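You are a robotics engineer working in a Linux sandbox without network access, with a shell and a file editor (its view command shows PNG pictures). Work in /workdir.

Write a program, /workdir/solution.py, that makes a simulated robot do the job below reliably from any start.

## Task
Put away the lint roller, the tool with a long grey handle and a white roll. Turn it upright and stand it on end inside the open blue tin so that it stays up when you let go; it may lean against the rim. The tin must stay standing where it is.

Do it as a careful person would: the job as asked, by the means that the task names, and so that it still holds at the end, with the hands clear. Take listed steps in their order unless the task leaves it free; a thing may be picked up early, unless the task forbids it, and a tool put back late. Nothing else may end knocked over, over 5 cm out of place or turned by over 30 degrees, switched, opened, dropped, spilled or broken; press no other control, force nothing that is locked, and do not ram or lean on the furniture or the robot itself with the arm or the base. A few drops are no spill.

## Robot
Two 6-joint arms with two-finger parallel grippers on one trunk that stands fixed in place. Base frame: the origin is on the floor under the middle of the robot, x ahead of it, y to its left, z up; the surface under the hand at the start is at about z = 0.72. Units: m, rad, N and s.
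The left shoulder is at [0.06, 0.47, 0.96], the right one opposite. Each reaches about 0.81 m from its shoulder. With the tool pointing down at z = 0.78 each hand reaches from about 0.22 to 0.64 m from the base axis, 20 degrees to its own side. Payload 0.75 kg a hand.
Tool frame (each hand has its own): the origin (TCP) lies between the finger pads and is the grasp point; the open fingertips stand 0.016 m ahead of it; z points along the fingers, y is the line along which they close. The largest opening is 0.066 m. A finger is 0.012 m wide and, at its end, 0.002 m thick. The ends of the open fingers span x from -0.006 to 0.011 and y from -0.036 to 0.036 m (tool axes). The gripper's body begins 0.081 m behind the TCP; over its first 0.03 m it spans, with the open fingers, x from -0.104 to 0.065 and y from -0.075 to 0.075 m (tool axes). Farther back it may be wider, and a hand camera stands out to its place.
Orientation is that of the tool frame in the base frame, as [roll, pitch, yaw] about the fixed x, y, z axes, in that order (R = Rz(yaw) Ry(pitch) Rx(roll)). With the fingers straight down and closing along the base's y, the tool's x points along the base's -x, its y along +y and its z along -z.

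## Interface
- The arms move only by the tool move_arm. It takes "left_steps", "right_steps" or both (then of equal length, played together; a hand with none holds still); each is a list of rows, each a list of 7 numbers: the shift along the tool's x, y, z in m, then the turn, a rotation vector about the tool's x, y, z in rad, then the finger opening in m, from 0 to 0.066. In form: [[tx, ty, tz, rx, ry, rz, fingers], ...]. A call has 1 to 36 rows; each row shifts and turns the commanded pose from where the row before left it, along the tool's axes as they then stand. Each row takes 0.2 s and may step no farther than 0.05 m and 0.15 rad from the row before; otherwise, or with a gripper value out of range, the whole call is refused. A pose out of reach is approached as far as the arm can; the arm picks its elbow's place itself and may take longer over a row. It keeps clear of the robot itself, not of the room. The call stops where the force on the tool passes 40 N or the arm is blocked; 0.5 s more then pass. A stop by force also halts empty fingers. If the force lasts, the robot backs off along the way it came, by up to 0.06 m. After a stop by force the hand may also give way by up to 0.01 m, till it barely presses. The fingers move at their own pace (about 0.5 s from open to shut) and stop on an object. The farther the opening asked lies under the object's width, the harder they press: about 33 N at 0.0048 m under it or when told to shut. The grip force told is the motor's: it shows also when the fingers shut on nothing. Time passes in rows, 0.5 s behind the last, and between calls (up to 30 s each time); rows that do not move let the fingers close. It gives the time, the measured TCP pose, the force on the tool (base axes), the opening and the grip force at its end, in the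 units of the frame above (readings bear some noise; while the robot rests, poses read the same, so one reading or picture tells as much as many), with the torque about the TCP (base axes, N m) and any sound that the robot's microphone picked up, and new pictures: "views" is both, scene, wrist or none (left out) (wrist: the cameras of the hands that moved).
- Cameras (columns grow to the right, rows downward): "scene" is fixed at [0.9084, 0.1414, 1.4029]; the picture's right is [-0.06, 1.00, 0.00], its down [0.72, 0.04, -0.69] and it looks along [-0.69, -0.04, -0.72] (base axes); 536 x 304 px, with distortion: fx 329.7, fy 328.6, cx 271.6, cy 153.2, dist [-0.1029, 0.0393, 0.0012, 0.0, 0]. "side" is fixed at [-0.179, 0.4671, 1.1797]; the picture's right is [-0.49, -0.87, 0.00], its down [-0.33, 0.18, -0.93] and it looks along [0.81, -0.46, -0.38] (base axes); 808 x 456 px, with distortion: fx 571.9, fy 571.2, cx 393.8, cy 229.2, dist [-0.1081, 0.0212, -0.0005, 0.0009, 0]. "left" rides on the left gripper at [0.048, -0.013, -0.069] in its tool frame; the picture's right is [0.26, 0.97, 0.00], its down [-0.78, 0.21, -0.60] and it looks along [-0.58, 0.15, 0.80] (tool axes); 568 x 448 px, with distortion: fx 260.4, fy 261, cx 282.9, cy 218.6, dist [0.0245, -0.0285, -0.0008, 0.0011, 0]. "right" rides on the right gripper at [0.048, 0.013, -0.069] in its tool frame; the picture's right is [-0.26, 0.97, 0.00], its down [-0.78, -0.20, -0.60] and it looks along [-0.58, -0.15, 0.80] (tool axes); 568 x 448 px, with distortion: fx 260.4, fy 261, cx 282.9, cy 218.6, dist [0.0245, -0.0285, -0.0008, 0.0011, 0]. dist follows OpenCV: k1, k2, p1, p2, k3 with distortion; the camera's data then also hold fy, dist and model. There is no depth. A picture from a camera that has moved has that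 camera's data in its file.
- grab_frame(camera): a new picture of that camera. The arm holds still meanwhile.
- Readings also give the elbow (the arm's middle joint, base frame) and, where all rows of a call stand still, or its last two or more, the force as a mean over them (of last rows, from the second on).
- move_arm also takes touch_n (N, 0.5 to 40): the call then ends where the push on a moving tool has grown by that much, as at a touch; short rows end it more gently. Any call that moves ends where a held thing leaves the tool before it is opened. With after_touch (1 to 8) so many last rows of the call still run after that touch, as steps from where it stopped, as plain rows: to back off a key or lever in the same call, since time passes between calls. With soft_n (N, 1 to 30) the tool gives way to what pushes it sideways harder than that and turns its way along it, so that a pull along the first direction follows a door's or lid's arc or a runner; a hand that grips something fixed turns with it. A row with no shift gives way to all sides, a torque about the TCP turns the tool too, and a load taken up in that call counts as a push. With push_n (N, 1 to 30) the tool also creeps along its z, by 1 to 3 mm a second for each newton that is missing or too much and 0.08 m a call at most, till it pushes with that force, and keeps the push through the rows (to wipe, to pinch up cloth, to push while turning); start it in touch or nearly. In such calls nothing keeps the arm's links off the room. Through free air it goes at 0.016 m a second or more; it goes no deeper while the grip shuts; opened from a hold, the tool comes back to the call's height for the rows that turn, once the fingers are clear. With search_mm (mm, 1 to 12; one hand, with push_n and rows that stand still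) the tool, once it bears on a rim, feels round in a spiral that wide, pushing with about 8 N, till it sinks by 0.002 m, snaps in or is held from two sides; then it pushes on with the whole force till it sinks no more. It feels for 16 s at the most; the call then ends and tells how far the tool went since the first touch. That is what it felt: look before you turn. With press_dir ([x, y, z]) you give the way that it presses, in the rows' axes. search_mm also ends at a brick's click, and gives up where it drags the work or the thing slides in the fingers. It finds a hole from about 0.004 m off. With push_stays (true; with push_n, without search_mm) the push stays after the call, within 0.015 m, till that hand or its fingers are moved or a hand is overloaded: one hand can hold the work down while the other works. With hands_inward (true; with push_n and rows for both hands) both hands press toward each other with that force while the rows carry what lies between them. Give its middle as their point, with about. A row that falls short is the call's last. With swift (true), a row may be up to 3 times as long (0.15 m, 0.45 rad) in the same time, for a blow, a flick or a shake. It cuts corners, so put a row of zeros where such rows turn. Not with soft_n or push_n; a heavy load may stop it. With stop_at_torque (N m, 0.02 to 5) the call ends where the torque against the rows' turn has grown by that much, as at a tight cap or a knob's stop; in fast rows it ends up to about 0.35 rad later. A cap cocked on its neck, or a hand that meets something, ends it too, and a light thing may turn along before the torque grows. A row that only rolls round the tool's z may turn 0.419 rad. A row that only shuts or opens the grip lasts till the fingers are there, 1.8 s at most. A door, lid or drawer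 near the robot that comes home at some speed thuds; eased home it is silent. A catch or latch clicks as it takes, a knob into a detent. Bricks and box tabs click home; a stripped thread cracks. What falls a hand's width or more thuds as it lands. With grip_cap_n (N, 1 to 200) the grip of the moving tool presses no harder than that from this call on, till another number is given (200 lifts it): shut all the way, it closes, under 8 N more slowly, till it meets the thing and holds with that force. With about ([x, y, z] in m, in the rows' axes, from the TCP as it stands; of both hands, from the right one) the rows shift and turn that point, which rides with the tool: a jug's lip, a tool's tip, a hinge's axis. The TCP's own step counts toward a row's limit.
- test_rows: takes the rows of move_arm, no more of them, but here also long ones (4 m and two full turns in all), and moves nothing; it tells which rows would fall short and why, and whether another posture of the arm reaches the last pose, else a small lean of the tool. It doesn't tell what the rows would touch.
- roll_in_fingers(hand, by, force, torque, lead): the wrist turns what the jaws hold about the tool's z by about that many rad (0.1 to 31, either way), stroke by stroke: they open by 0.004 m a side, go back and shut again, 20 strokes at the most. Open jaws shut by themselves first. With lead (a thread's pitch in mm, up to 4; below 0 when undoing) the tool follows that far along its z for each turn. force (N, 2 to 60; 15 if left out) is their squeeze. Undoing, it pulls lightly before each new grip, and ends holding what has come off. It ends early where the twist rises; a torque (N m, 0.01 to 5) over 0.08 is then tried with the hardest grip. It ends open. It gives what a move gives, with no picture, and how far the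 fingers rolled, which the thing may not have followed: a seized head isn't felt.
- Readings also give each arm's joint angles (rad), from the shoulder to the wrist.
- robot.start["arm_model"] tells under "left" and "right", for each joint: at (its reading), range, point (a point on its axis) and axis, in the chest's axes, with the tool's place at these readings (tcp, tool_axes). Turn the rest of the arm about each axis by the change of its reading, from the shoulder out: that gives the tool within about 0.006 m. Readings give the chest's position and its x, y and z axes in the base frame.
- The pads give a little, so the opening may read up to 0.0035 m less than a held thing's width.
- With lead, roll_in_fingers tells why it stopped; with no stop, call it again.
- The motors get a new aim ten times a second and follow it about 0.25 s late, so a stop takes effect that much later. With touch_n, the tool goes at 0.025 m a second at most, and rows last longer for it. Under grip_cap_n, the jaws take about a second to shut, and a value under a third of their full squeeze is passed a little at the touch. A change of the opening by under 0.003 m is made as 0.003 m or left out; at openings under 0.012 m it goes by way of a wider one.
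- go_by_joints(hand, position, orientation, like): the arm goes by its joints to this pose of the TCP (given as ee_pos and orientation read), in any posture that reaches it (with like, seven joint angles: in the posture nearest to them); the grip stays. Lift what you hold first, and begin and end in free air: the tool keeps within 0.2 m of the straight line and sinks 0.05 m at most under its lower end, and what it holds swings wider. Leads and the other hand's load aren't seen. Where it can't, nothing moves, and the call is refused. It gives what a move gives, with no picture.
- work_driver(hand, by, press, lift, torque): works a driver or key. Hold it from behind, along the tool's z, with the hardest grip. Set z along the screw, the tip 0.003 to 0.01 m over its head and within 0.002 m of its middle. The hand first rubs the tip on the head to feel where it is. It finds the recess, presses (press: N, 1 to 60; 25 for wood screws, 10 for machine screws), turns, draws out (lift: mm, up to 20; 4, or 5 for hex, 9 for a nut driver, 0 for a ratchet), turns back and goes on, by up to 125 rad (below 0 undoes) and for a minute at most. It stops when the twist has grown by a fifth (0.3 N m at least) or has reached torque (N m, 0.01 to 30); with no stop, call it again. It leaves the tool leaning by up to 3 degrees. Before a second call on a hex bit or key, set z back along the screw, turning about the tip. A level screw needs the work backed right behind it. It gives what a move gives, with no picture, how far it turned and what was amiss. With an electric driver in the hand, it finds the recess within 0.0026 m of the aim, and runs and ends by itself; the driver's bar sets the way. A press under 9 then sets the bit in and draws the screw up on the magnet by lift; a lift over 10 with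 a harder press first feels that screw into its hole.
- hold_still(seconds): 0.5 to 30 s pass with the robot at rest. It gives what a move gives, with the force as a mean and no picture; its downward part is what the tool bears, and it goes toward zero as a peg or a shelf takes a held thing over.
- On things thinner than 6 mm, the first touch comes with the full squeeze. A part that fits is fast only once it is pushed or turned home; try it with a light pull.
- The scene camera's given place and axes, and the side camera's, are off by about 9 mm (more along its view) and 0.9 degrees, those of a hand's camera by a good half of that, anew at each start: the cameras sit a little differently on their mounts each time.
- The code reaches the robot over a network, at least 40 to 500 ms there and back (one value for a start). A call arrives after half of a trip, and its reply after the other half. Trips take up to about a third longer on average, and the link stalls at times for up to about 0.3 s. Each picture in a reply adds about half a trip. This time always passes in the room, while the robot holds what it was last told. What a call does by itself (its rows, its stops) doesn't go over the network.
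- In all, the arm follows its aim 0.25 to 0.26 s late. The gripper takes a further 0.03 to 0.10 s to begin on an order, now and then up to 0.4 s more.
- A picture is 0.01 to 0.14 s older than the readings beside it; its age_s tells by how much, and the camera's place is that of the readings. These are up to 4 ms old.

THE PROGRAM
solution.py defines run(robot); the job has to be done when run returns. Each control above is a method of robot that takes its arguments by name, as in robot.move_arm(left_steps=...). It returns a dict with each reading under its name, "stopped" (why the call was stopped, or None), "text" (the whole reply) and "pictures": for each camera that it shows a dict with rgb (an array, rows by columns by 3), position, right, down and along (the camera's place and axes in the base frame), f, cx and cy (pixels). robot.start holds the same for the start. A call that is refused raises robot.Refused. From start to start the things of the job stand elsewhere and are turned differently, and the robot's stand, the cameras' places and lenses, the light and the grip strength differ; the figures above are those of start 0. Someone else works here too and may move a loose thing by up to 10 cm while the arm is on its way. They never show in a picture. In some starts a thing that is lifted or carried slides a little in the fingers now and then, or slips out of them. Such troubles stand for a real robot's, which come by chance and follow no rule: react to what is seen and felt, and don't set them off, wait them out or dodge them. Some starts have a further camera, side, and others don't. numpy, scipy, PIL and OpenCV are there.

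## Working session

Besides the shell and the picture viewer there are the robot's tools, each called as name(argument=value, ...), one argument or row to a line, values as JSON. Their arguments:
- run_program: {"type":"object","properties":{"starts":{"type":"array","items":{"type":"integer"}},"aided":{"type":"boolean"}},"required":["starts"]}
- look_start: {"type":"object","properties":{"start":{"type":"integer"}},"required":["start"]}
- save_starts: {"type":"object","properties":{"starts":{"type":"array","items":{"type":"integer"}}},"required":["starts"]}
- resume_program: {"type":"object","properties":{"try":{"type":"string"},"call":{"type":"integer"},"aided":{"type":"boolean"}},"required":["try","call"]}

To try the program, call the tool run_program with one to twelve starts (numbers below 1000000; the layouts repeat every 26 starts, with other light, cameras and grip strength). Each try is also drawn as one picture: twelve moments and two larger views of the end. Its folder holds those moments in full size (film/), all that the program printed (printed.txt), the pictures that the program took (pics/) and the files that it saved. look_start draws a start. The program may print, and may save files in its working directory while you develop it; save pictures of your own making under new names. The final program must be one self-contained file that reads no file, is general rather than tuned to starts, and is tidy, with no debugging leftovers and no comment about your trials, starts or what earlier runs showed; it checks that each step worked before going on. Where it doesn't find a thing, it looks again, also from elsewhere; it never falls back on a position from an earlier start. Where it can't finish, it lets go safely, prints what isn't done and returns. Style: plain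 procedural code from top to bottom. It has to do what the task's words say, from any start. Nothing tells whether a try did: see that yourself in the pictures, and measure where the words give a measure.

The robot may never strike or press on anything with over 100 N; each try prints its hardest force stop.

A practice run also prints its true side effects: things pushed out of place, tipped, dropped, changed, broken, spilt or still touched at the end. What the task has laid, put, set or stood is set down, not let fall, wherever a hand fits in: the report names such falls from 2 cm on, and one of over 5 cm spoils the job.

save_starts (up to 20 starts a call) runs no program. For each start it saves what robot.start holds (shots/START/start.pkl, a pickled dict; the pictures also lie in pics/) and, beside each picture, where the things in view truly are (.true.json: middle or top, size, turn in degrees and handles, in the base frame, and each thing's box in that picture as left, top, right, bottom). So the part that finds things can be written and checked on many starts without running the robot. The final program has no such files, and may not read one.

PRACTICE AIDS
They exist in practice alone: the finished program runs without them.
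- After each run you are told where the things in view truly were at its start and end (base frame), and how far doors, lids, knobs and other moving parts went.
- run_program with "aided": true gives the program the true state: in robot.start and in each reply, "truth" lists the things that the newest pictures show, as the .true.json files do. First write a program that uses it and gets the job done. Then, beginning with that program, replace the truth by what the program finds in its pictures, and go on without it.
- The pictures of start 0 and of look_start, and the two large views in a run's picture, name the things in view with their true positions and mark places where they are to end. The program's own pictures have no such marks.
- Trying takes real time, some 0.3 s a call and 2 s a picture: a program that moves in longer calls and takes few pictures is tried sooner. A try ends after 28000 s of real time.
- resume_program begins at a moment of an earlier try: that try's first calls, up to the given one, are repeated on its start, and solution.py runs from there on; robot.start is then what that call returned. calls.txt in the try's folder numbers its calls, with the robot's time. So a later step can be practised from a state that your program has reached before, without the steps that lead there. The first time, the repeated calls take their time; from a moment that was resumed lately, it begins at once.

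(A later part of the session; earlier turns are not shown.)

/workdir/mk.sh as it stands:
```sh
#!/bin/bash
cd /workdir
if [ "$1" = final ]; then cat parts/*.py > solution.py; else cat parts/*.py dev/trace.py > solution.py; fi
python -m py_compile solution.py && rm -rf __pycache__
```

```bash
cd /workdir && python dev/brief.py runs/031_start22 | cut -c1-200; sed -i "s/^_MODE = .*/_MODE = 'onend'/" dev/trace.py; ./mk.sh
```

```text
== runs/031_start22
   #5 survey (array([107,  57, 122,  98]), 'err', array([ 0., -1.,  0.])) TRUE c [0.613, 0.052, 0.746] yaw -154.0 tilt 54 mounts []
   plan 3.0s cost 39.8 left shape [ 0.132 -20.001 1. ] side -40 twist -1.04 direct False failed 0
   #11 lying [ 56 123  73] [ 2.1 -0.4 -1.4 -1.8  3.8  0.1]
   #17 lying [ 56 111  76] [ 1.5  1.1 -2.2 -1.3  3.4 -0.1]
   #22 lying [ 58 100  61] [ 1.3  0.8 -3.  -1.1  2.7  0.3]
   #25 shut 0.0178 33.6
   #30 held slant -23 st 0.123 gap 0.0178 e-f [62 67 85] seen [ 40 109  53] relerr [ 2. -4.  8.] tilt 55
   #37 held slant -21 st 0.140 gap 0.0178 e-f [151 367  79] seen [ 71 104  55] relerr [2. 4. 2.] tilt 94
   #42 held slant -21 st 0.143 gap 0.0178 e-f [137 362  48] seen [ 76 104  56] relerr [1. 5. 2.] tilt 94
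   #55 survey (array([118, 118, 133,  70]), 'err', array([6., 4., 0.])) TRUE c [0.523, 0.203, 0.746] yaw 52.0 tilt 90 mounts []
   plan 0.4s cost 1.0 left shape [ 0.132 26.002 1. ] side 0 twist 1.32 direct True failed 0
   #61 lying [ 83 117  64] [ 1.9  1.9 -4.8  0.3 -0.4  2.8]
   #67 lying [ 73 101  65] [ 1.9  2.  -2.2 -0.7  0.6  2.5]
   #72 lying [53 94 54] [ 1.3  2.  -2.2 -0.1  0.1  2. ]
   #75 shut 0.0188 33.1
   #80 held slant 25 st 0.137 gap 0.0188 e-f [137 361  83] seen [10 92 72] relerr [3. 5. 2.] tilt 90
   #88 held slant 25 st 0.131 gap 0.0188 e-f [  6   7 162] seen [ 78 113  75] relerr [ 0. -1. -2.] tilt 91
   #93 held slant 24 st 0.131 gap 0.0188 e-f [ -1   2 129] seen [ 80 112  79] relerr [-1. -3. -3.] tilt 90
   #98 held slant 24 st 0.131 gap 0.0188 e-f [-4  0 75] seen [69 96 73] relerr [ 0. -1. -3.] tilt 89
   #103 held slant 24 st 0.131 gap 0.0188 e-f [-1  3 21] seen [50 75 54] relerr [ 0. -2. -3.] tilt 90
   #108 held slant 24 st 0.131 gap 0.0188 e-f [0 2 1] seen [43 67 50] relerr [ 0. -2. -3.] tilt 90
   #118 survey (array([61, 53, 70, 72]), 'err', array([ 7.,  1., -3.])) TRUE c [0.451, -0.063, 0.832] yaw -147.0 tilt 90 mounts ['left']
   max F (29.0, 0.56)
```

run_program(
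  starts=[0,2,3,8,19,21],
  aided=true,
)

```text
start 0: the program ran to its end; ended at 340 s after 182 calls; force stops 0; side effects: none; picture: runs/032_start0/film.png
truly, at the start (base frame, m): lint roller middle [0.454, 0.186, 0.746], turned -178.0 degrees; tin pegs top [0.563, 0.044, 0.724], turned 173.0 degrees; radio tuning knob middle [0.466, 0.442, 0.776], turned to 0.0 degrees (shut 0.0, open 270.0); radio volume knob middle [0.461, 0.489, 0.776], turned to 0.0 degrees (shut 0.0, open 270.0); radio middle [0.507, 0.546, 0.816], turned -84.0 degrees; pegs tin middle [0.563, 0.044, 0.775], turned 173.0 degrees; hand vacuum power button middle [0.674, -0.371, 0.872], slid to -0.0 (shut 0.0, open 0.002); hand vacuum middle [0.666, -0.292, 0.796], turned -84.0 degrees
truly, at the end (base frame, m): lint roller middle [0.475, 0.187, 0.828], turned 155.0 degrees
truly, parts that move: radio tuning knob turns from 0 (shut) to 270 (open) degrees: 0 at the start, 0 to 0 on the way, 0 at the end; radio volume knob turns from 0 (shut) to 270 (open) degrees: 0 at the start, 0 to 0 on the way, 0 at the end; hand vacuum power button slides from 0 (shut) to 2 (open) mm: -0 at the start, -0 to -0 on the way, -0 at the end
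The roller is not where it was; looking for it again.
The roller is not where it was; looking for it again.
The roller is not where it was; looking for it again.
The roller is not where it was; looking for it again.
The roller is not where it was; looking for it again.
The roller is not where it was; looking for it again.
The roller is not where it was; looking for it again.
The roller is not where it was; looking for it again.
Not done: the lint roller is still not in the tin.

start 2: the program ran to its end; ended at 301 s after 197 calls; force stops 1, the hardest at 40 N; side effects: none; picture: runs/032_start2/film.png
truly, at the start (base frame, m): lint roller middle [0.462, 0.329, 0.746], turned -90.0 degrees; tin pegs top [0.426, -0.065, 0.724], turned 4.0 degrees; pegs tin middle [0.426, -0.065, 0.775], turned 4.0 degrees; radio tuning knob middle [0.537, 0.439, 0.776], turned to 0.0 degrees (shut 0.0, open 270.0); radio volume knob middle [0.536, 0.485, 0.776], turned to 0.0 degrees (shut 0.0, open 270.0); radio middle [0.587, 0.538, 0.816], turned -89.0 degrees; hand vacuum middle [0.645, -0.31, 0.796], turned -89.0 degrees
truly, at the end (base frame, m): lint roller middle [0.462, 0.344, 0.828], turned 165.0 degrees; tin pegs top [0.426, -0.065, 0.724], turned 4.0 degrees
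truly, parts that move: radio tuning knob turns from 0 (shut) to 270 (open) degrees: 0 at the start, 0 to 0 on the way, 0 at the end; radio volume knob turns from 0 (shut) to 270 (open) degrees: 0 at the start, 0 to 0 on the way, 0 at the end
The roller is not where it was; looking for it again.
The roller is not where it was; looking for it again.
The roller is not where it was; looking for it again.
The roller is not where it was; looking for it again.
The roller is not where it was; looking for it again.
The roller is not where it was; looking for it again.
The roller is not where it was; looking for it again.
Not done: the lint roller is still not in the tin.

start 3: the program ran to its end; ended at 329 s after 180 calls; force stops 0; side effects: none; picture: runs/032_start3/film.png
truly, at the start (base frame, m): lint roller middle [0.561, 0.057, 0.746], turned 4.0 degrees; tin pegs top [0.392, -0.046, 0.724], turned 83.0 degrees; pegs tin middle [0.392, -0.046, 0.775], turned 83.0 degrees; radio tuning knob middle [0.436, 0.341, 0.776], turned to 0.0 degrees (shut 0.0, open 270.0); radio volume knob middle [0.435, 0.388, 0.776], turned to 0.0 degrees (shut 0.0, open 270.0); radio middle [0.485, 0.441, 0.816], turned -88.0 degrees; hand vacuum middle [0.623, -0.404, 0.796], turned -88.0 degrees; hand vacuum power button middle [0.626, -0.485, 0.872], slid to -0.0 (shut 0.0, open 0.002)
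truly, at the end (base frame, m): lint roller middle [0.541, 0.06, 0.828], turned 121.0 degrees; tin pegs top [0.382, -0.049, 0.724], turned 77.0 degrees; radio volume knob middle [0.435, 0.388, 0.776], turned to 0.0 degrees (shut 0.0, open 270.0); radio tuning knob middle [0.436, 0.341, 0.776], turned to 0.0 degrees (shut 0.0, open 270.0); radio middle [0.485, 0.441, 0.816], turned -88.0 degrees
truly, parts that move: radio tuning knob turns from 0 (shut) to 270 (open) degrees: 0 at the start, 0 to 0 on the way, 0 at the end; radio volume knob turns from 0 (shut) to 270 (open) degrees: 0 at the start, 0 to 0 on the way, 0 at the end; hand vacuum power button slides from 0 (shut) to 2 (open) mm: -0 at the start, -0 to -0 on the way, -0 at the end
The roller is not where it was; looking for it again.
The roller is not where it was; looking for it again.
The roller is not where it was; looking for it again.
The roller is not where it was; looking for it again.
The roller is not where it was; looking for it again.
The roller is not where it was; looking for it again.
The roller is not where it was; looking for it again.
The roller is not where it was; looking for it again.
Not done: the lint roller is still not in the tin.

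start 8: the program ran to its end; ended at 316 s after 196 calls; force stops 0; side effects: none; picture: runs/032_start8/film.png
truly, at the start (base frame, m): lint roller middle [0.599, 0.217, 0.746], turned -109.0 degrees; tin pegs top [0.403, -0.015, 0.724], turned -19.0 degrees; radio tuning knob middle [0.538, 0.405, 0.776], turned to 0.0 degrees (shut 0.0, open 270.0); radio volume knob middle [0.538, 0.452, 0.776], turned to 0.0 degrees (shut 0.0, open 270.0); pegs tin middle [0.403, -0.015, 0.775], turned -19.0 degrees; radio middle [0.589, 0.504, 0.816], turned -90.0 degrees
truly, at the end (base frame, m): lint roller middle [0.54, 0.233, 0.828], turned -175.0 degrees; tin pegs top [0.403, -0.015, 0.724], turned -19.0 degrees
truly, parts that move: radio tuning knob turns from 0 (shut) to 270 (open) degrees: 0 at the start, 0 to 0 on the way, 0 at the end; radio volume knob turns from 0 (shut) to 270 (open) degrees: 0 at the start, 0 to 0 on the way, 0 at the end
The roller is not where it was; looking for it again.
The roller is not where it was; looking for it again.
The roller is not where it was; looking for it again.
The roller is not where it was; looking for it again.
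The roller is not where it was; looking for it again.
The roller is not where it was; looking for it again.
The roller is not where it was; looking for it again.
The roller is not where it was; looking for it again.
Not done: the lint roller is still not in the tin.

start 19: the program ran to its end; ended at 289 s after 183 calls; force stops 0; side effects: none; picture: runs/032_start19/film.png
truly, at the start (base frame, m): lint roller middle [0.433, 0.098, 0.746], turned -7.0 degrees; tin pegs top [0.531, -0.021, 0.724], turned -81.0 degrees; pegs tin middle [0.531, -0.021, 0.775], turned -81.0 degrees; radio tuning knob middle [0.541, 0.399, 0.776], turned to 0.0 degrees (shut 0.0, open 270.0); hand vacuum power button middle [0.615, -0.393, 0.872], slid to -0.0 (shut 0.0, open 0.002); hand vacuum middle [0.613, -0.312, 0.796], turned -88.0 degrees; radio middle [0.589, 0.499, 0.816], turned -88.0 degrees
truly, at the end (base frame, m): lint roller middle [0.422, 0.106, 0.828], turned 129.0 degrees; tin pegs top [0.531, -0.021, 0.724], turned -81.0 degrees
truly, parts that move: radio tuning knob turns from 0 (shut) to 270 (open) degrees: 0 at the start, 0 to 0 on the way, 0 at the end; hand vacuum power button slides from 0 (shut) to 2 (open) mm: -0 at the start, -0 to -0 on the way, -0 at the end; radio volume knob turns from 0 (shut) to 270 (open) degrees: 0 at the start, 0 to 0 on the way, 0 at the end
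The roller is not where it was; looking for it again.
The roller is not where it was; looking for it again.
The roller is not where it was; looking for it again.
The roller is not where it was; looking for it again.
The roller is not where it was; looking for it again.
The roller is not where it was; looking for it again.
The roller is not where it was; looking for it again.
The roller is not where it was; looking for it again.
Not done: the lint roller is still not in the tin.

start 21: the program ran to its end; ended at 334 s after 177 calls; force stops 0; side effects: none; picture: runs/032_start21/film.png
truly, at the start (base frame, m): lint roller middle [0.561, 0.201, 0.746], turned -22.0 degrees; tin pegs top [0.487, -0.165, 0.724], turned -27.0 degrees; pegs tin middle [0.487, -0.165, 0.775], turned -27.0 degrees; hand vacuum power button middle [0.623, -0.417, 0.872], slid to -0.0 (shut 0.0, open 0.002); hand vacuum middle [0.625, -0.337, 0.796], turned -92.0 degrees; radio tuning knob middle [0.595, 0.357, 0.776], turned to 0.0 degrees (shut 0.0, open 270.0)
truly, at the end (base frame, m): lint roller middle [0.554, 0.111, 0.828], turned 83.0 degrees; tin pegs top [0.487, -0.165, 0.724], turned -27.0 degrees
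truly, parts that move: hand vacuum power button slides from 0 (shut) to 2 (open) mm: -0 at the start, -0 to -0 on the way, -0 at the end; radio tuning knob turns from 0 (shut) to 270 (open) degrees: 0 at the start, 0 to 0 on the way, 0 at the end; radio volume knob turns from 0 (shut) to 270 (open) degrees: 0 at the start, 0 to 0 on the way, 0 at the end
The roller is not where it was; looking for it again.
The roller is not where it was; looking for it again.
The roller is not where it was; looking for it again.
The roller is not where it was; looking for it again.
The roller is not where it was; looking for it again.
The roller is not where it was; looking for it again.
The roller is not where it was; looking for it again.
The roller is not where it was; looking for it again.
Not done: the lint roller is still not in the tin.
```

```bash
cd /workdir && for s in 0 3 8; do grep -A14 STAGED runs/032_start$s/trace.txt | grep -v fingers | cut -c1-250 | head -10; done; grep -oE "^#[0-9]+|tin \[.*\]( m|$)" runs/032_start3/trace.txt | tr '\n' ' ' | sed 's/\(#[0-9]* \)*\(#[0-9]* \)tin/\n\2tin/g' | head -14; python - <<'EOF'
from PIL import Image
import glob
W=Image.new('RGB',(568*3,448*2))
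for k,s in enumerate((0,2,3,8,19,21)):
    fs=sorted(glob.glob(f'runs/032_start{s}/pics/*.png'))
    W.paste(Image.open(fs[-7]),(568*(k%3),448*(k//3))); print(fs[-7])
W.save('dev/o_end.png')
EOF
```

```text
STAGED
#56 85.0 travel l to [0.404 0.228 0.88 ] dp [ 3. -1.  9.] way [ 0.005 -0.221  0.327  0.006 -0.108 -0.001] lead [ -1. -15.  13.   1. -14.   5.] F 16 st 0.232 gap 0.066 j5 -0.017
#57 86.4 travel l to [0.407 0.227 0.889] dp [-0.  0. -0.] way [ 0. -0.  0.  0. -0.  0.] lead [ -1. -15.  13.   1. -14.   5.] F 16 st 0.232 gap 0.066 j5 -0.017
#58 93.0 travel l to [0.253 0.365 1.16 ] dp [-7.  5.  8.] way [ 0.104 -0.995 -0.643 -0.017  2.429 -0.038] lead [ -8.   8. -16.   5.   8.  -4.] F 9 st 0.396 gap 0.066 j5 0.009
#63 0.0 survey 1.1s tin (array([0.565, 0.044, 0.721]), array([77., 83., 73., 78.])) c [0.477 0.187 0.827] ax [-0.002 -0.001  1.   ] seen [116.  85. 119. 132.] TRUE c [0.475, 0.187, 0.828] yaw 153.0 tilt 90 tin [0.563, 0.044, 0.775] mounts ['right', '
plan 0.4s cost 0.9 left shape [ 0.132 26.002  1.   ] side 0 twist 0.00 direct True failed 0
#64 104.3 travel l to [0.427 0.22  0.852] dp [ 1. -3.  4.] way [-0.109  1.115  0.519  0.005 -2.222  0.004] lead [ -3.  16.  13.  -6. -13.   5.] F 8 st 0.266 gap 0.066 j5 -0.007
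#65 105.6 travel l to [0.427 0.22  0.852] dp [-1. -1.  0.] way [ 0.001  0.007  0.006 -0.011 -0.006  0.001] lead [ 1. 14. 13.  0. -9.  2.] F 9 st 0.265 gap 0.066 j5 0.009
#69 0.0 lying 0.6s None err None all [array([  0., 118.,  67.]), array([ 1., 44., 20.])] TRUE c [0.475, 0.187, 0.828] yaw 153.0 tilt 90 tin [0.563, 0.044, 0.775]
#70 112.9 travel l to [0.359 0.265 0.891] dp [ 1. -1.  9.] way [-0.005 -0.311  0.288 -0.007  0.023  0.003] lead [ -3. -10.  10.  -2.  -0.   4.] F 17 st 0.183 gap 0.066 j5 0.019
STAGED
#57 81.3 travel l to [0.478 0.113 0.888] dp [ 2. -1.  7.] way [-0.    -0.278  0.363  0.002 -0.087 -0.003] lead [  0. -27.  10.  18. -12. -21.] F 18 st 0.373 gap 0.066 j5 0.028
#58 82.5 travel l to [0.48  0.113 0.895] dp [ 0. -0.  0.] way [ 0.  0. -0.  0. -0.  0.] lead [  0. -27.  10.   5. -12.  -5.] F 19 st 0.373 gap 0.066 j5 0.028
#59 88.4 travel l to [0.253 0.365 1.16 ] dp [-5.  5.  6.] way [ 0.209 -1.132 -0.104  0.028  1.858 -0.086] lead [-19.   1. -18.  15.  11. -21.] F 10 st 0.395 gap 0.066 j5 0.01
#64 0.0 survey 0.7s tin (array([ 0.39 , -0.043,  0.721]), array([83., 82., 76., 78.])) c [0.539 0.061 0.827] ax [0.001 0.004 1.   ] seen [ 96.  88. 119.  92.] TRUE c [0.541, 0.06, 0.828] yaw 121.0 tilt 90 tin [0.392, -0.046, 0.775] mounts ['right', '
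plan 0.5s cost 1.4 left shape [ 0.132 16.001  1.   ] side 0 twist -0.01 direct True failed 0
#65 98.9 travel l to [0.493 0.1   0.853] dp [-0. -3.  4.] way [-0.227  1.389  0.062  0.014 -2.22  -0.022] lead [  1.  15.  12.   6. -22.  -8.] F 6 st 0.382 gap 0.066 j5 -0.003
#66 100.0 travel l to [0.493 0.1   0.853] dp [-1. -1.  1.] way [ 0.005  0.01   0.005  0.001 -0.015 -0.003] lead [  5.  12.  13.  -1. -13.   1.] F 8 st 0.380 gap 0.066 j5 -0.01
#70 0.0 lying 0.5s None err None all [array([  0., 117.,  90.]), array([ 0., 73.,  0.])] TRUE c [0.541, 0.06, 0.828] yaw 121.0 tilt 90 tin [0.392, -0.046, 0.775]
#71 106.6 travel l to [0.427 0.156 0.877] dp [ 0. -1.  6.] way [ 0.004 -0.212  0.356  0.003 -0.144 -0.001] lead [  5. -23.  14.   6. -13.  -2.] F 17 st 0.292 gap 0.066 j5 -0.014
STAGED
#73 110.0 travel l to [0.463 0.276 0.865] dp [ 2. -1. 10.] way [ 0.003 -0.13   0.343  0.003 -0.212 -0.002] lead [  4. -18.  12.   7. -10.   0.] F 18 st 0.260 gap 0.0656 j5 -0.002
#74 111.2 travel l to [0.466 0.275 0.874] dp [-1. -0.  0.] way [ 0. -0.  0.  0.  0.  0.] lead [  4. -18.  12.   5. -10.   0.] F 17 st 0.260 gap 0.0656 j5 -0.002
#75 118.4 travel l to [0.253 0.365 1.16 ] dp [-7.  4.  7.] way [-0.053 -1.234 -0.543 -0.002  2.752  0.021] lead [ -4.   6. -18.   3.   8.  -5.] F 8 st 0.396 gap 0.0656 j5 -0.002
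#80 0.0 survey 0.7s tin (array([ 0.409, -0.017,  0.72 ]), array([83., 78., 83., 78.])) c [0.546 0.231 0.828] ax [-0.004 -0.005  1.   ] seen [123.  81. 116.  98.] TRUE c [0.54, 0.233, 0.828] yaw -175.0 tilt 90 tin [0.403, -0.015, 0.775] mounts ['left'
plan 0.4s cost 1.1 left shape [ 0.132 26.002  1.   ] side 0 twist 0.01 direct True failed 0
#81 127.8 travel l to [0.492 0.257 0.853] dp [2. 1. 6.] way [ 0.038  1.169  0.378 -0.013 -2.139  0.003] lead [  3.  22.   8.   6. -17.  -1.] F 9 st 0.302 gap 0.0656 j5 0.021
#82 128.8 travel l to [0.492 0.257 0.853] dp [-0.  0. -1.] way [ 0.     0.016  0.001  0.01  -0.01  -0.005] lead [  4.  18.   8.   4. -13.  -6.] F 8 st 0.302 gap 0.0656 j5 0.01
#86 0.0 lying 0.5s None err None all [array([  0., 109., 100.]), array([ 0., 42.,  0.])] TRUE c [0.54, 0.233, 0.828] yaw -175.0 tilt 90 tin [0.403, -0.015, 0.775]
#87 134.9 travel l to [0.419 0.293 0.891] dp [ 3. -1. 11.] way [-0.    -0.293  0.298  0.    -0.005 -0.001] lead [  2. -13.  11.  -3. -13.   3.] F 16 st 0.222 gap 0.0656 j5 0.002

#7 tin [0.392, -0.046, 0.775] mounts ['right'] 
#13 tin [0.392, -0.046, 0.775] 
#19 tin [0.392, -0.046, 0.775] 
#24 tin [0.392, -0.046, 0.775] 
#32 tin [0.392, -0.046, 0.775] 
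#39 tin [0.392, -0.046, 0.775] 
#44 tin [0.392, -0.046, 0.775] 
#49 tin [0.392, -0.046, 0.775] 
#54 tin [0.392, -0.046, 0.775] 
#64 tin [0.392, -0.046, 0.775] mounts ['right', 'left'] 
#70 tin [0.392, -0.046, 0.775] 
#78 tin [0.392, -0.046, 0.775] mounts ['right', 'left'] 
#84 tin [0.392, -0.046, 0.775] 
runs/032_start0/pics/192_left.png
runs/032_start2/pics/208_left.png
runs/032_start3/pics/193_left.png
runs/032_start8/pics/205_left.png
runs/032_start19/pics/193_right.png
runs/032_start21/pics/188_left.png
```

View /workdir/dev/o_end.png

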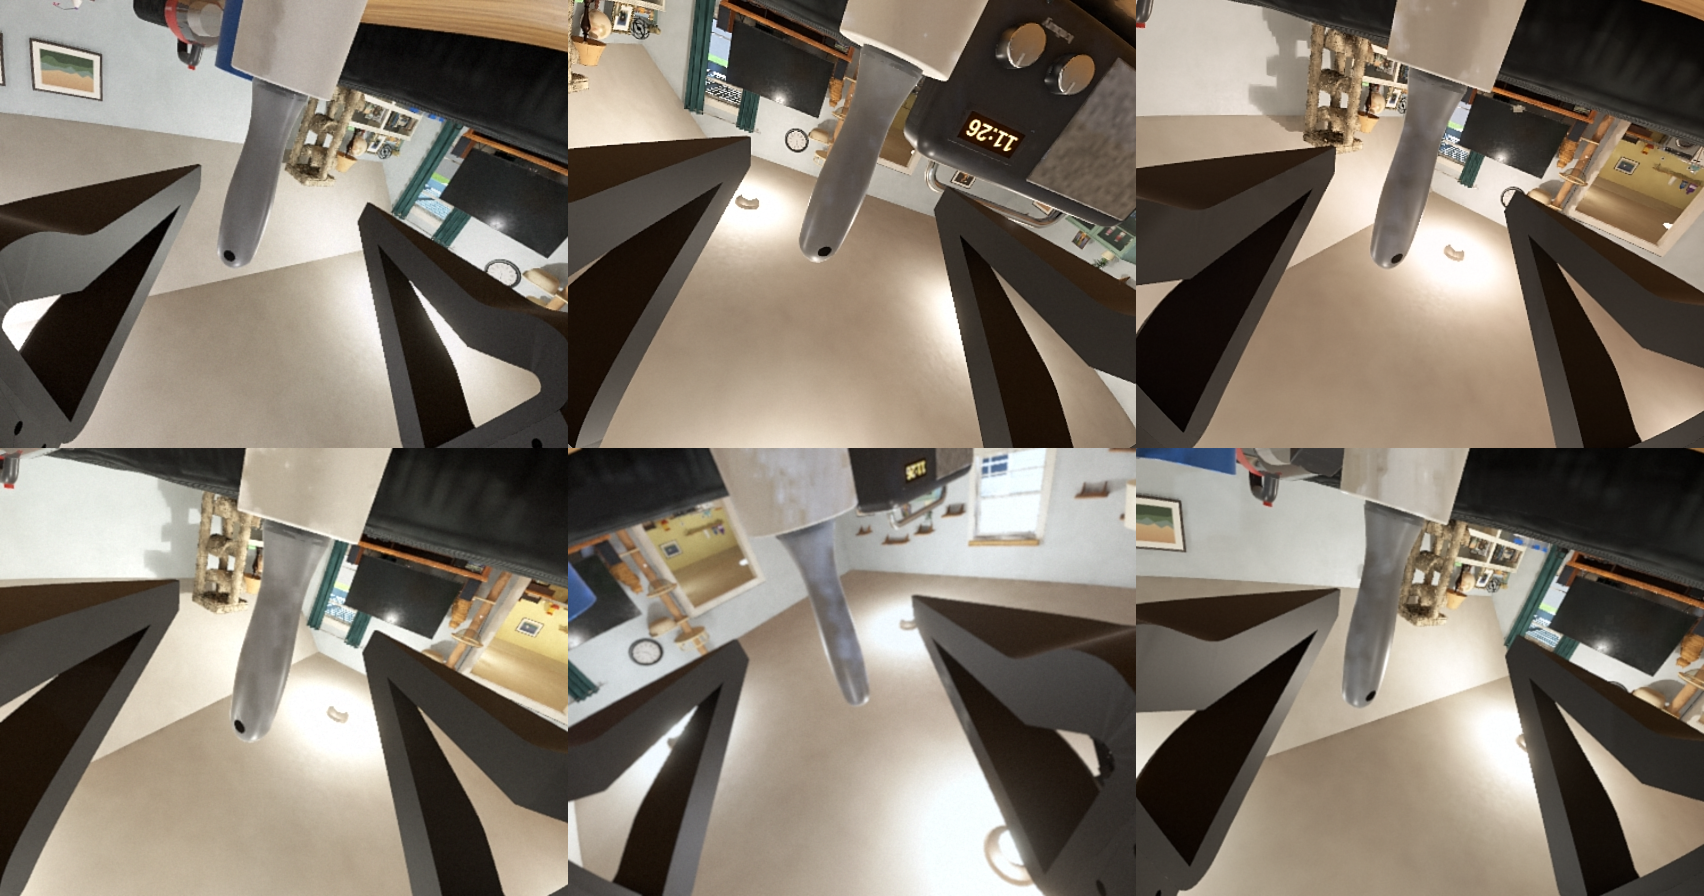

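```bash
cd /workdir && n=$(grep -n "tin \[0.38" runs/032_start3/trace.txt | head -1 | cut -d: -f1); sed -n "$((n-9)),$((n+1))p" runs/032_start3/trace.txt | cut -c1-330; grep -E "^plan" runs/032_start3/trace.txt; grep -B3 -A2 STOP runs/032_start2/trace.txt | cut -c1-250
```

```text
#142 0.0 lying 0.4s None err None all [array([  0., 119.,  92.]), array([ 0., 77.,  0.])] TRUE c [0.541, 0.06, 0.828] yaw 121.0 tilt 90 tin [0.392, -0.046, 0.775]
#142 0.0 fingers left 0.066 0.066 0.1
#143 254.1 travel l to [0.415 0.134 0.894] dp [ 1. -1.  6.] way [-0.073 -0.265  0.314 -0.074 -0.064  0.017] lead [  1. -27.   8.  -1.  -2.   0.] F 18 st 0.317 gap 0.066 j5 0.611
#144 255.3 travel l to [0.416 0.133 0.901] dp [ 0.  1. -0.] way [ 0. -0.  0.  0. -0. -0.] lead [  1. -27.   8.  -1.  -2.   0.] F 17 st 0.317 gap 0.066 j5 0.611
#145 261.6 travel l to [0.253 0.365 1.16 ] dp [-6.  4.  5.] way [ 0.39  -1.012 -0.329  0.611  2.057 -0.356] lead [ -7.   1. -19.  10.   6. -16.] F 10 st 0.396 gap 0.066 j5 0.007
#150 0.0 survey 0.7s tin (array([ 0.39 , -0.044,  0.721]), array([83., 82., 76., 78.])) c [0.539 0.06  0.827] ax [0.    0.005 1.   ] seen [109.  86. 119.  91.] TRUE c [0.541, 0.06, 0.828] yaw 121.0 tilt 90 tin [0.392, -0.046, 0.775] mounts ['right', 'left']
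plan 0.5s cost 6.1 right shape [0.141 8.001 1.   ] side 10 twist 0.26 direct True failed 6
#151 269.8 travel r to [ 0.503 -0.15   1.288] dp [-4. -1.  6.] way [ 0.151  0.899 -0.941 -0.05  -0.526 -0.049] lead [  1.  22. -17.  -3.  -1.   6.] F 18 st 0.559 gap 0.066 j5 -0.042
#153 279.2 travel r to [0.505 0.007 0.863] dp [-1. -1. -6.] way [ 0.097  0.711  0.602 -0.361 -1.673  0.33 ] lead [  4.  14.  10.   7. -14.   5.] F 7 st 0.465 gap 0.066 j5 -0.414
#157 0.0 lying 0.4s None err None all [array([  0., 118.,  75.]), array([ 0., 78.,  0.])] TRUE c [0.541, 0.06, 0.828] yaw 121.0 tilt 90 tin [0.387, -0.045, 0.775]
#157 0.0 fingers right 0.066 0.066 0.1
plan 0.3s cost 2.0 left shape [ 0.132 26.002  1.   ] side 10 twist 2.08 direct True failed 0
plan 0.5s cost 1.4 left shape [ 0.132 16.001  1.   ] side 0 twist -0.01 direct True failed 0
plan 0.5s cost 3.6 left shape [ 0.132 16.001  1.   ] side -10 twist -0.22 direct True failed 1
plan 0.4s cost 3.7 left shape [ 0.132 16.001  1.   ] side 20 twist 0.41 direct True failed 2
plan 0.5s cost 4.8 left shape [0.132 0.    1.   ] side 0 twist -0.01 direct True failed 3
plan 0.5s cost 5.5 left shape [ 0.132 16.001  1.   ] side -20 twist -0.42 direct True failed 4
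plan 0.5s cost 5.7 left shape [ 0.132 26.002  1.   ] side 10 twist 0.33 direct True failed 5
plan 0.5s cost 6.1 right shape [0.141 8.001 1.   ] side 10 twist 0.26 direct True failed 6
plan 0.5s cost 6.7 left shape [0.132 8.001 1.   ] side 10 twist 0.15 direct True failed 7
#79 106.7 travel l to [0.253 0.365 1.16 ] dp [-5.  3.  7.] way [-0.184 -0.637 -0.969  0.059  2.244 -0.112] lead [  0.  -4. -12.  -4.   6.   8.] F 9 st 0.397 gap 0.066 j5 -0.007
#84 0.0 survey 0.9s tin (array([ 0.425, -0.063,  0.721]), array([84., 77., 84., 78.])) c [0.462 0.348 0.828] ax [0.002 0.006 1.   ] seen [119. 109. 109.  76.] TRUE c [0.462, 0.344, 0.828] yaw 165.0 tilt 90 tin [0.426, -0.065, 0.775] mounts ['left', '
plan 0.4s cost 2.6 left shape [0.132 8.001 1.   ] side 0 twist -0.01 direct True failed 1
   !! STOP stopped in row 25 (left hand): the force on the tool passed its limit at 40 N (the readings are from after the stop); the commanded pose is now the measured one
#85 115.2 travel l to [0.404 0.366 0.853] dp [ 73. -52.  92.] way [ 0.214  1.339  0.828  0.    -3.08   0.007] lead [0. 0. 0. 0. 0. 0.] F 5 st 0.256 gap 0.0658 j5 -0.019
#85 115.2 fingers left 0.066 0.0658 0.1
```

```bash
cd /workdir && cat mk.sh && wc -l parts/*.py && cat parts/1_head.py && cat dev/trace.py
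```

```text
#!/bin/bash
cd /workdir
if [ "$1" = final ]; then cat parts/*.py > solution.py; else cat parts/*.py dev/trace.py > solution.py; fi
python -m py_compile solution.py && rm -rf __pycache__
   99 parts/1_head.py
  370 parts/2_vision.py
  306 parts/3_plan.py
  188 parts/4_move.py
  201 parts/5_job.py
 1164 total
"""Stand the lint roller, roll down, in the open blue tin.

Outline models of the roller and the tin are fitted to the pictures together with the errors of
the cameras. One hand takes the roller by its handle and turns it upright; the other hand's camera
watches from the side while the roll is lined up with the tin, lowered and let go.
"""
import itertools

import cv2
import numpy as np
from scipy import ndimage
from scipy.spatial.transform import Rotation

UP = np.array([0.0, 0.0, 1.0])
TABLE_Z = 0.72
TABLE_NEAR_EDGE = 0.325

TIN_RADIUS = 0.044
TIN_HEIGHT = 0.11
TIN_FLOOR = 0.004

# Stations along the roller run from the end of the roll to the tip of the handle.
ROLLER_LENGTH = 0.224
ROLL_RADIUS = 0.0255
ROLL_SPAN = (0.004, 0.104)
# The handle is flattened: each station has its largest and its smallest radius.
HANDLE = [(0.107, 0.0145, 0.0145), (0.12, 0.0115, 0.0105), (0.132, 0.0104, 0.0085), (0.145, 0.011, 0.0085),
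          (0.168, 0.0135, 0.0095), (0.19, 0.0135, 0.0095), (0.205, 0.0125, 0.009), (0.215, 0.0106, 0.008),
          (0.221, 0.0068, 0.006), (ROLLER_LENGTH, 0.0, 0.0)]
# The fingers hold the handle best by its waist, which is also nearest to the weight of the roll.
WAIST = 0.132

OPEN = 0.066
# Edges of an open finger that its hand's camera sees against the background, and a point within them.
FINGER_EDGES = [((-0.0019, 0.033, 0.016), (0.0078, 0.033, 0.016)),
                ((-0.0019, 0.033, 0.016), (-0.009, 0.0349, -0.004)),
                ((0.0078, 0.0353, 0.016), (0.0119, 0.0439, -0.004))]
FINGER_CORE = np.array([0.003, 0.035, 0.0])
# The hand, without its fingertips, as balls (x, y, z, radius) in the tool's frame.
HAND_BALLS = np.array([(0.0, y, -0.022, 0.013) for y in (-0.036, 0.036)] + [(0.011, 0, -0.044, 0.011)]
                      + [(x, y, -0.058, 0.015) for x in (-0.017, 0.017) for y in (-0.046, 0.046)]
                      + [(x, y, -0.097, 0.019) for x in (-0.016, 0.016) for y in (-0.065, -0.022, 0.022, 0.065)]
                      + [(0.049, 0, -0.075, 0.02), (-0.08, 0, -0.118, 0.032)]
                      + [(0, 0, -0.145, 0.035), (0, 0, -0.2, 0.04)])

SIDE = {"left": 1, "right": -1}
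OTHER = {"left": "right", "right": "left"}
SHOULDER = {hand: np.array([0.06, 0.47 * side, 0.96]) for hand, side in SIDE.items()}
UPPER_ARM = np.array([0.0595, 0.0, 0.3])
FOREARM = 0.3
HAND_LENGTH = 0.2
JOINTS_LOW = np.array([-3.0, -1.75, 0.3, -3.0, -1.78, -3.01])
JOINTS_HIGH = np.array([3.0, 1.19, 2.9, 3.0, 2.15, 3.01])
# From shoulder to wrist. Much farther out, the joints' friction reads as a force that stops the arm.
EASY_STRETCH, LONGEST_STRETCH = 0.56, 0.578
STRAIGHT_ELBOW, SLACK_ELBOW, FOLDED_ELBOW = 0.9, 1.05, 2.35
# By how much a joint's command has to lead it, against friction and weight, to raise or lower its angle.
LEAD_UP = np.array([0.003, 0.005, 0.007, 0.003, 0.003, 0.004])
LEAD_DOWN = np.array([-0.003, -0.036, -0.01, -0.004, -0.007, -0.004])
LEAD_LOW = np.array([-0.004, -0.08, -0.05, -0.005, -0.04, -0.005])
LEAD_HIGH = np.array([0.004, 0.035, 0.04, 0.005, 0.04, 0.005])
BEARS_WEIGHT = np.array([False, True, True, False, True, False])
# The tool's longest step in a row.
BRISK, STEADY, GENTLE = 0.035, 0.022, 0.01

MOST_ATTEMPTS = 9
REST_SWING = 0.5
HOVER = 0.065
# Heights of the roll's end over the foot of the tin.
ENTRY_HEIGHT = TIN_HEIGHT + 0.025
CARRY_HEIGHT = TIN_HEIGHT + 0.055


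# ---------------------------------------------------------------- geometry

def unit(vector):
    vector = np.asarray(vector, float)
    return vector / (np.linalg.norm(vector, axis=-1, keepdims=True) + 1e-12)


def turn(rotation_vector):
    return cv2.Rodrigues(np.asarray(rotation_vector, float))[0]


def heading(angle):
    return np.array([np.cos(angle), np.sin(angle), 0.0])


def level(vector):
    return unit(np.asarray(vector) * [1, 1, 0])


def frame(axis, toward):
    """Axes, as columns, with z along axis and x as near to toward as it can be."""
    z = unit(axis)
    y = unit(np.cross(z, toward))
    return np.column_stack([np.cross(y, z), y, z])




# ================= development tracing (not part of the final program)
import pickle as _pk, time as _time
np.set_printoptions(precision=3, suppress=True, linewidth=220)
_NOSIDE = False
_LOG, _OUT = [], []
def _say(*a): _OUT.append(' '.join(str(x) for x in a))
class _Spy:
    def __init__(s, r): s.r = r; s.start = dict(r.start, pictures={c: p for c, p in r.start['pictures'].items() if c != 'side' or not _NOSIDE}); s.Refused = r.Refused; s.keep('start', {}, r.start); s.truth = {}
    def keep(s, name, kw, rep):
        d = {k: v for k, v in rep.items() if k != 'pictures'}
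        d['pictures'] = {c: {k: v for k, v in p.items() if k != 'rgb'} for c, p in rep.get('pictures', {}).items()}
        _LOG.append((name, kw, d))
    def __getattr__(s, name):
        def f(**kw):
            rep = getattr(s.r, name)(**kw); s.keep(name, kw, rep)
            for t in rep.get('truth') or []: s.truth[t['name']] = t
            if rep.get('stopped'): _say('   !! STOP', rep['stopped'][:200])
            if 'out of reach' in rep['text']: _say('   !! SHORT', [l for l in rep['text'].split('\n') if 'out of reach' in l])
            return rep
        return f
_S = {}
def _wrap(name, after):
    f = globals()[name]
    def g(*a, **k):
        pre = _S.get('state') and {h: joints_read(_S['state']['reading'], h) for h in SIDE}
        t0 = _time.process_time(); r = f(*a, **k); after(r, pre, _time.process_time() - t0, *a, **k); return r
    globals()[name] = g
def _hd(): return '#%d %.1f' % (len(_LOG) - 1, _LOG[-1][2].get('clock', 0))
def _a_travel(r, pre, dt, state, hand, target, pace):
    now = joints_read(state['reading'], hand); p = tool_read(state['reading'], hand)
    _say(_hd(), 'travel', hand[0], 'to', arm_pose(hand, target)[0], 'dp', np.round(1000 * (p[0] - arm_pose(hand, target)[0])), 'way', target - pre[hand], 'lead', np.round(1000 * (state['aim'][hand] - now)), 'F %.0f' % np.linalg.norm(state['reading'][hand + '_wrist_force']), 'st %.3f' % np.linalg.norm(wrist_from_shoulder(hand, *p)), 'gap', state['reading'][hand + '_finger_gap'], 'j5', state['reading'][hand + '_joint angles'][4])
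def _tr(): 
    t = _S['state']['robot'].truth; r = t.get('lint roller'); n = t.get('pegs tin')
    return ('TRUE c', r['centre'], 'yaw', r.get('yaw'), 'tilt', r.get('tilt'), 'tin', n and n['centre']) if r else ()
def _rol(r): return ('c', r['place'] + 0.1085 * r['axes'][:, 2], 'ax', r['axes'][:, 2], 'seen', r['seen']) if r else ('None',)
def _a_survey(r, pre, dt, state): _say(_hd(), 'survey %.1fs' % dt, 'tin', r[1] and (r[1]['place'], r[1]['seen']), *_rol(r[2]), *_tr(), 'mounts', list(state['mount']))
def _a_best(r, pre, dt, fits): _S['best'] = r; _S['all'] = [f[2]['seen'] if f[2] else None for f in fits]
def _a_lying(r, pre, dt, state, hand, roller): _say(_hd(), 'lying %.1fs' % dt, *_rol(r[0]), 'err', r[0] and np.round(r[1] * [1e3, 1e3, 1e3, 57, 57, 57], 1), 'all', _S['all'], *_tr())
def _a_held(r, pre, dt, state, hand, grip, enough=30):
    v, tin, rol = _S['best']
    _say(_hd(), 'held %.1fs' % dt, 'grip', r[1], 'end-foot', tin and rol and np.round(1000 * (rol['place'] - tin['place'])), *_rol(rol), 'tin', tin and (tin['place'], tin['seen']), 'all', _S['all'], *_tr())
def _a_plan(r, pre, dt, room, roller, failed): _say('plan %.1fs' % dt, 'cost %.1f' % r['cost'], *([r['hand'], 'shape', np.array(r['shape']) * [1, 57.3, 1], 'side %.0f' % np.degrees(r['sideways']), 'twist %.2f' % r['twist'], 'direct', r['direct'], 'failed', len(failed)] if 'hand' in r else []))
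def _a_fing(r, pre, dt, state, hand, opening): _say(_hd(), 'fingers', hand, opening, state['reading'][hand + '_finger_gap'], state['reading'][hand + '_grip_force'])
def _a_cal(r, pre, dt, state, *a): _S['state'] = state
for _n, _f in dict(turn_joints=_a_travel, survey=_a_survey, best_roller=_a_best, see_on_table=_a_lying, see_held=_a_held, make_plan=_a_plan, set_fingers=_a_fing, calibrate=_a_cal).items(): _wrap(_n, _f)
_MODE = 'onend'
_stand, _mk = stand_in_tin, make_plan
def stand_in_tin(state, room, hand, grip):
    if _MODE != 'onend' or _S.get('staged') or not holding(state, hand): return _stand(state, room, hand, grip)
    _S['staged'] = True
    spot = tool_read(state['reading'], hand)[0] * [1, 1, 0] + TABLE_Z * UP
    post = lambda h: joints_for(hand, *standing_pose(hand, grip, spot, h, 0))
    carry(state, room, hand, grip, post(0.15))
    for h in (0.1, 0.04, 0.012, -0.001):
        grip = present_grip(state, hand, grip); travel(state, hand, post(h), STEADY if h > .03 else GENTLE)
    set_fingers(state, hand, OPEN); _say('STAGED')
    return grip
def make_plan(room, roller, failed):
    global SHIFTING_SHAPES, direct_plan
    if _MODE != 'shape' or _S.get('staged'): return _mk(room, roller, failed)
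    end, axis = roller['place'], roller['axes'][:, 2]; places = laying_places(room); _S['staged'] = True
    G = [o for h in SIDE for o in grasp_options(room, h, end, axis, SHIFTING_SHAPES[-3:], [])]
    p = cheapest(dict(o, cost=o['cost'] + best_laying(room, o['hand'], o['grip'], places)['cost'], direct=False, roller=roller) for o in G)
    if p['cost'] > 60: return _mk(room, roller, failed)
    _a_plan(p, 0, 0, room, roller, failed); return p
_run = run
def run(robot):
    _LOG.clear(); _OUT.clear(); _S.clear()
    if len(robot.start.get('pictures', {})) < 3: robot.start['pictures'] = {c: robot.grab_frame(camera=c)['pictures'][c] for c in ('left', 'right', 'scene', 'side')}
    try: _run(_Spy(robot))
    finally:
        open('trace.txt', 'w').write('\n'.join(_OUT) + '\n'); _pk.dump(_LOG, open('log.pkl', 'wb'))
```

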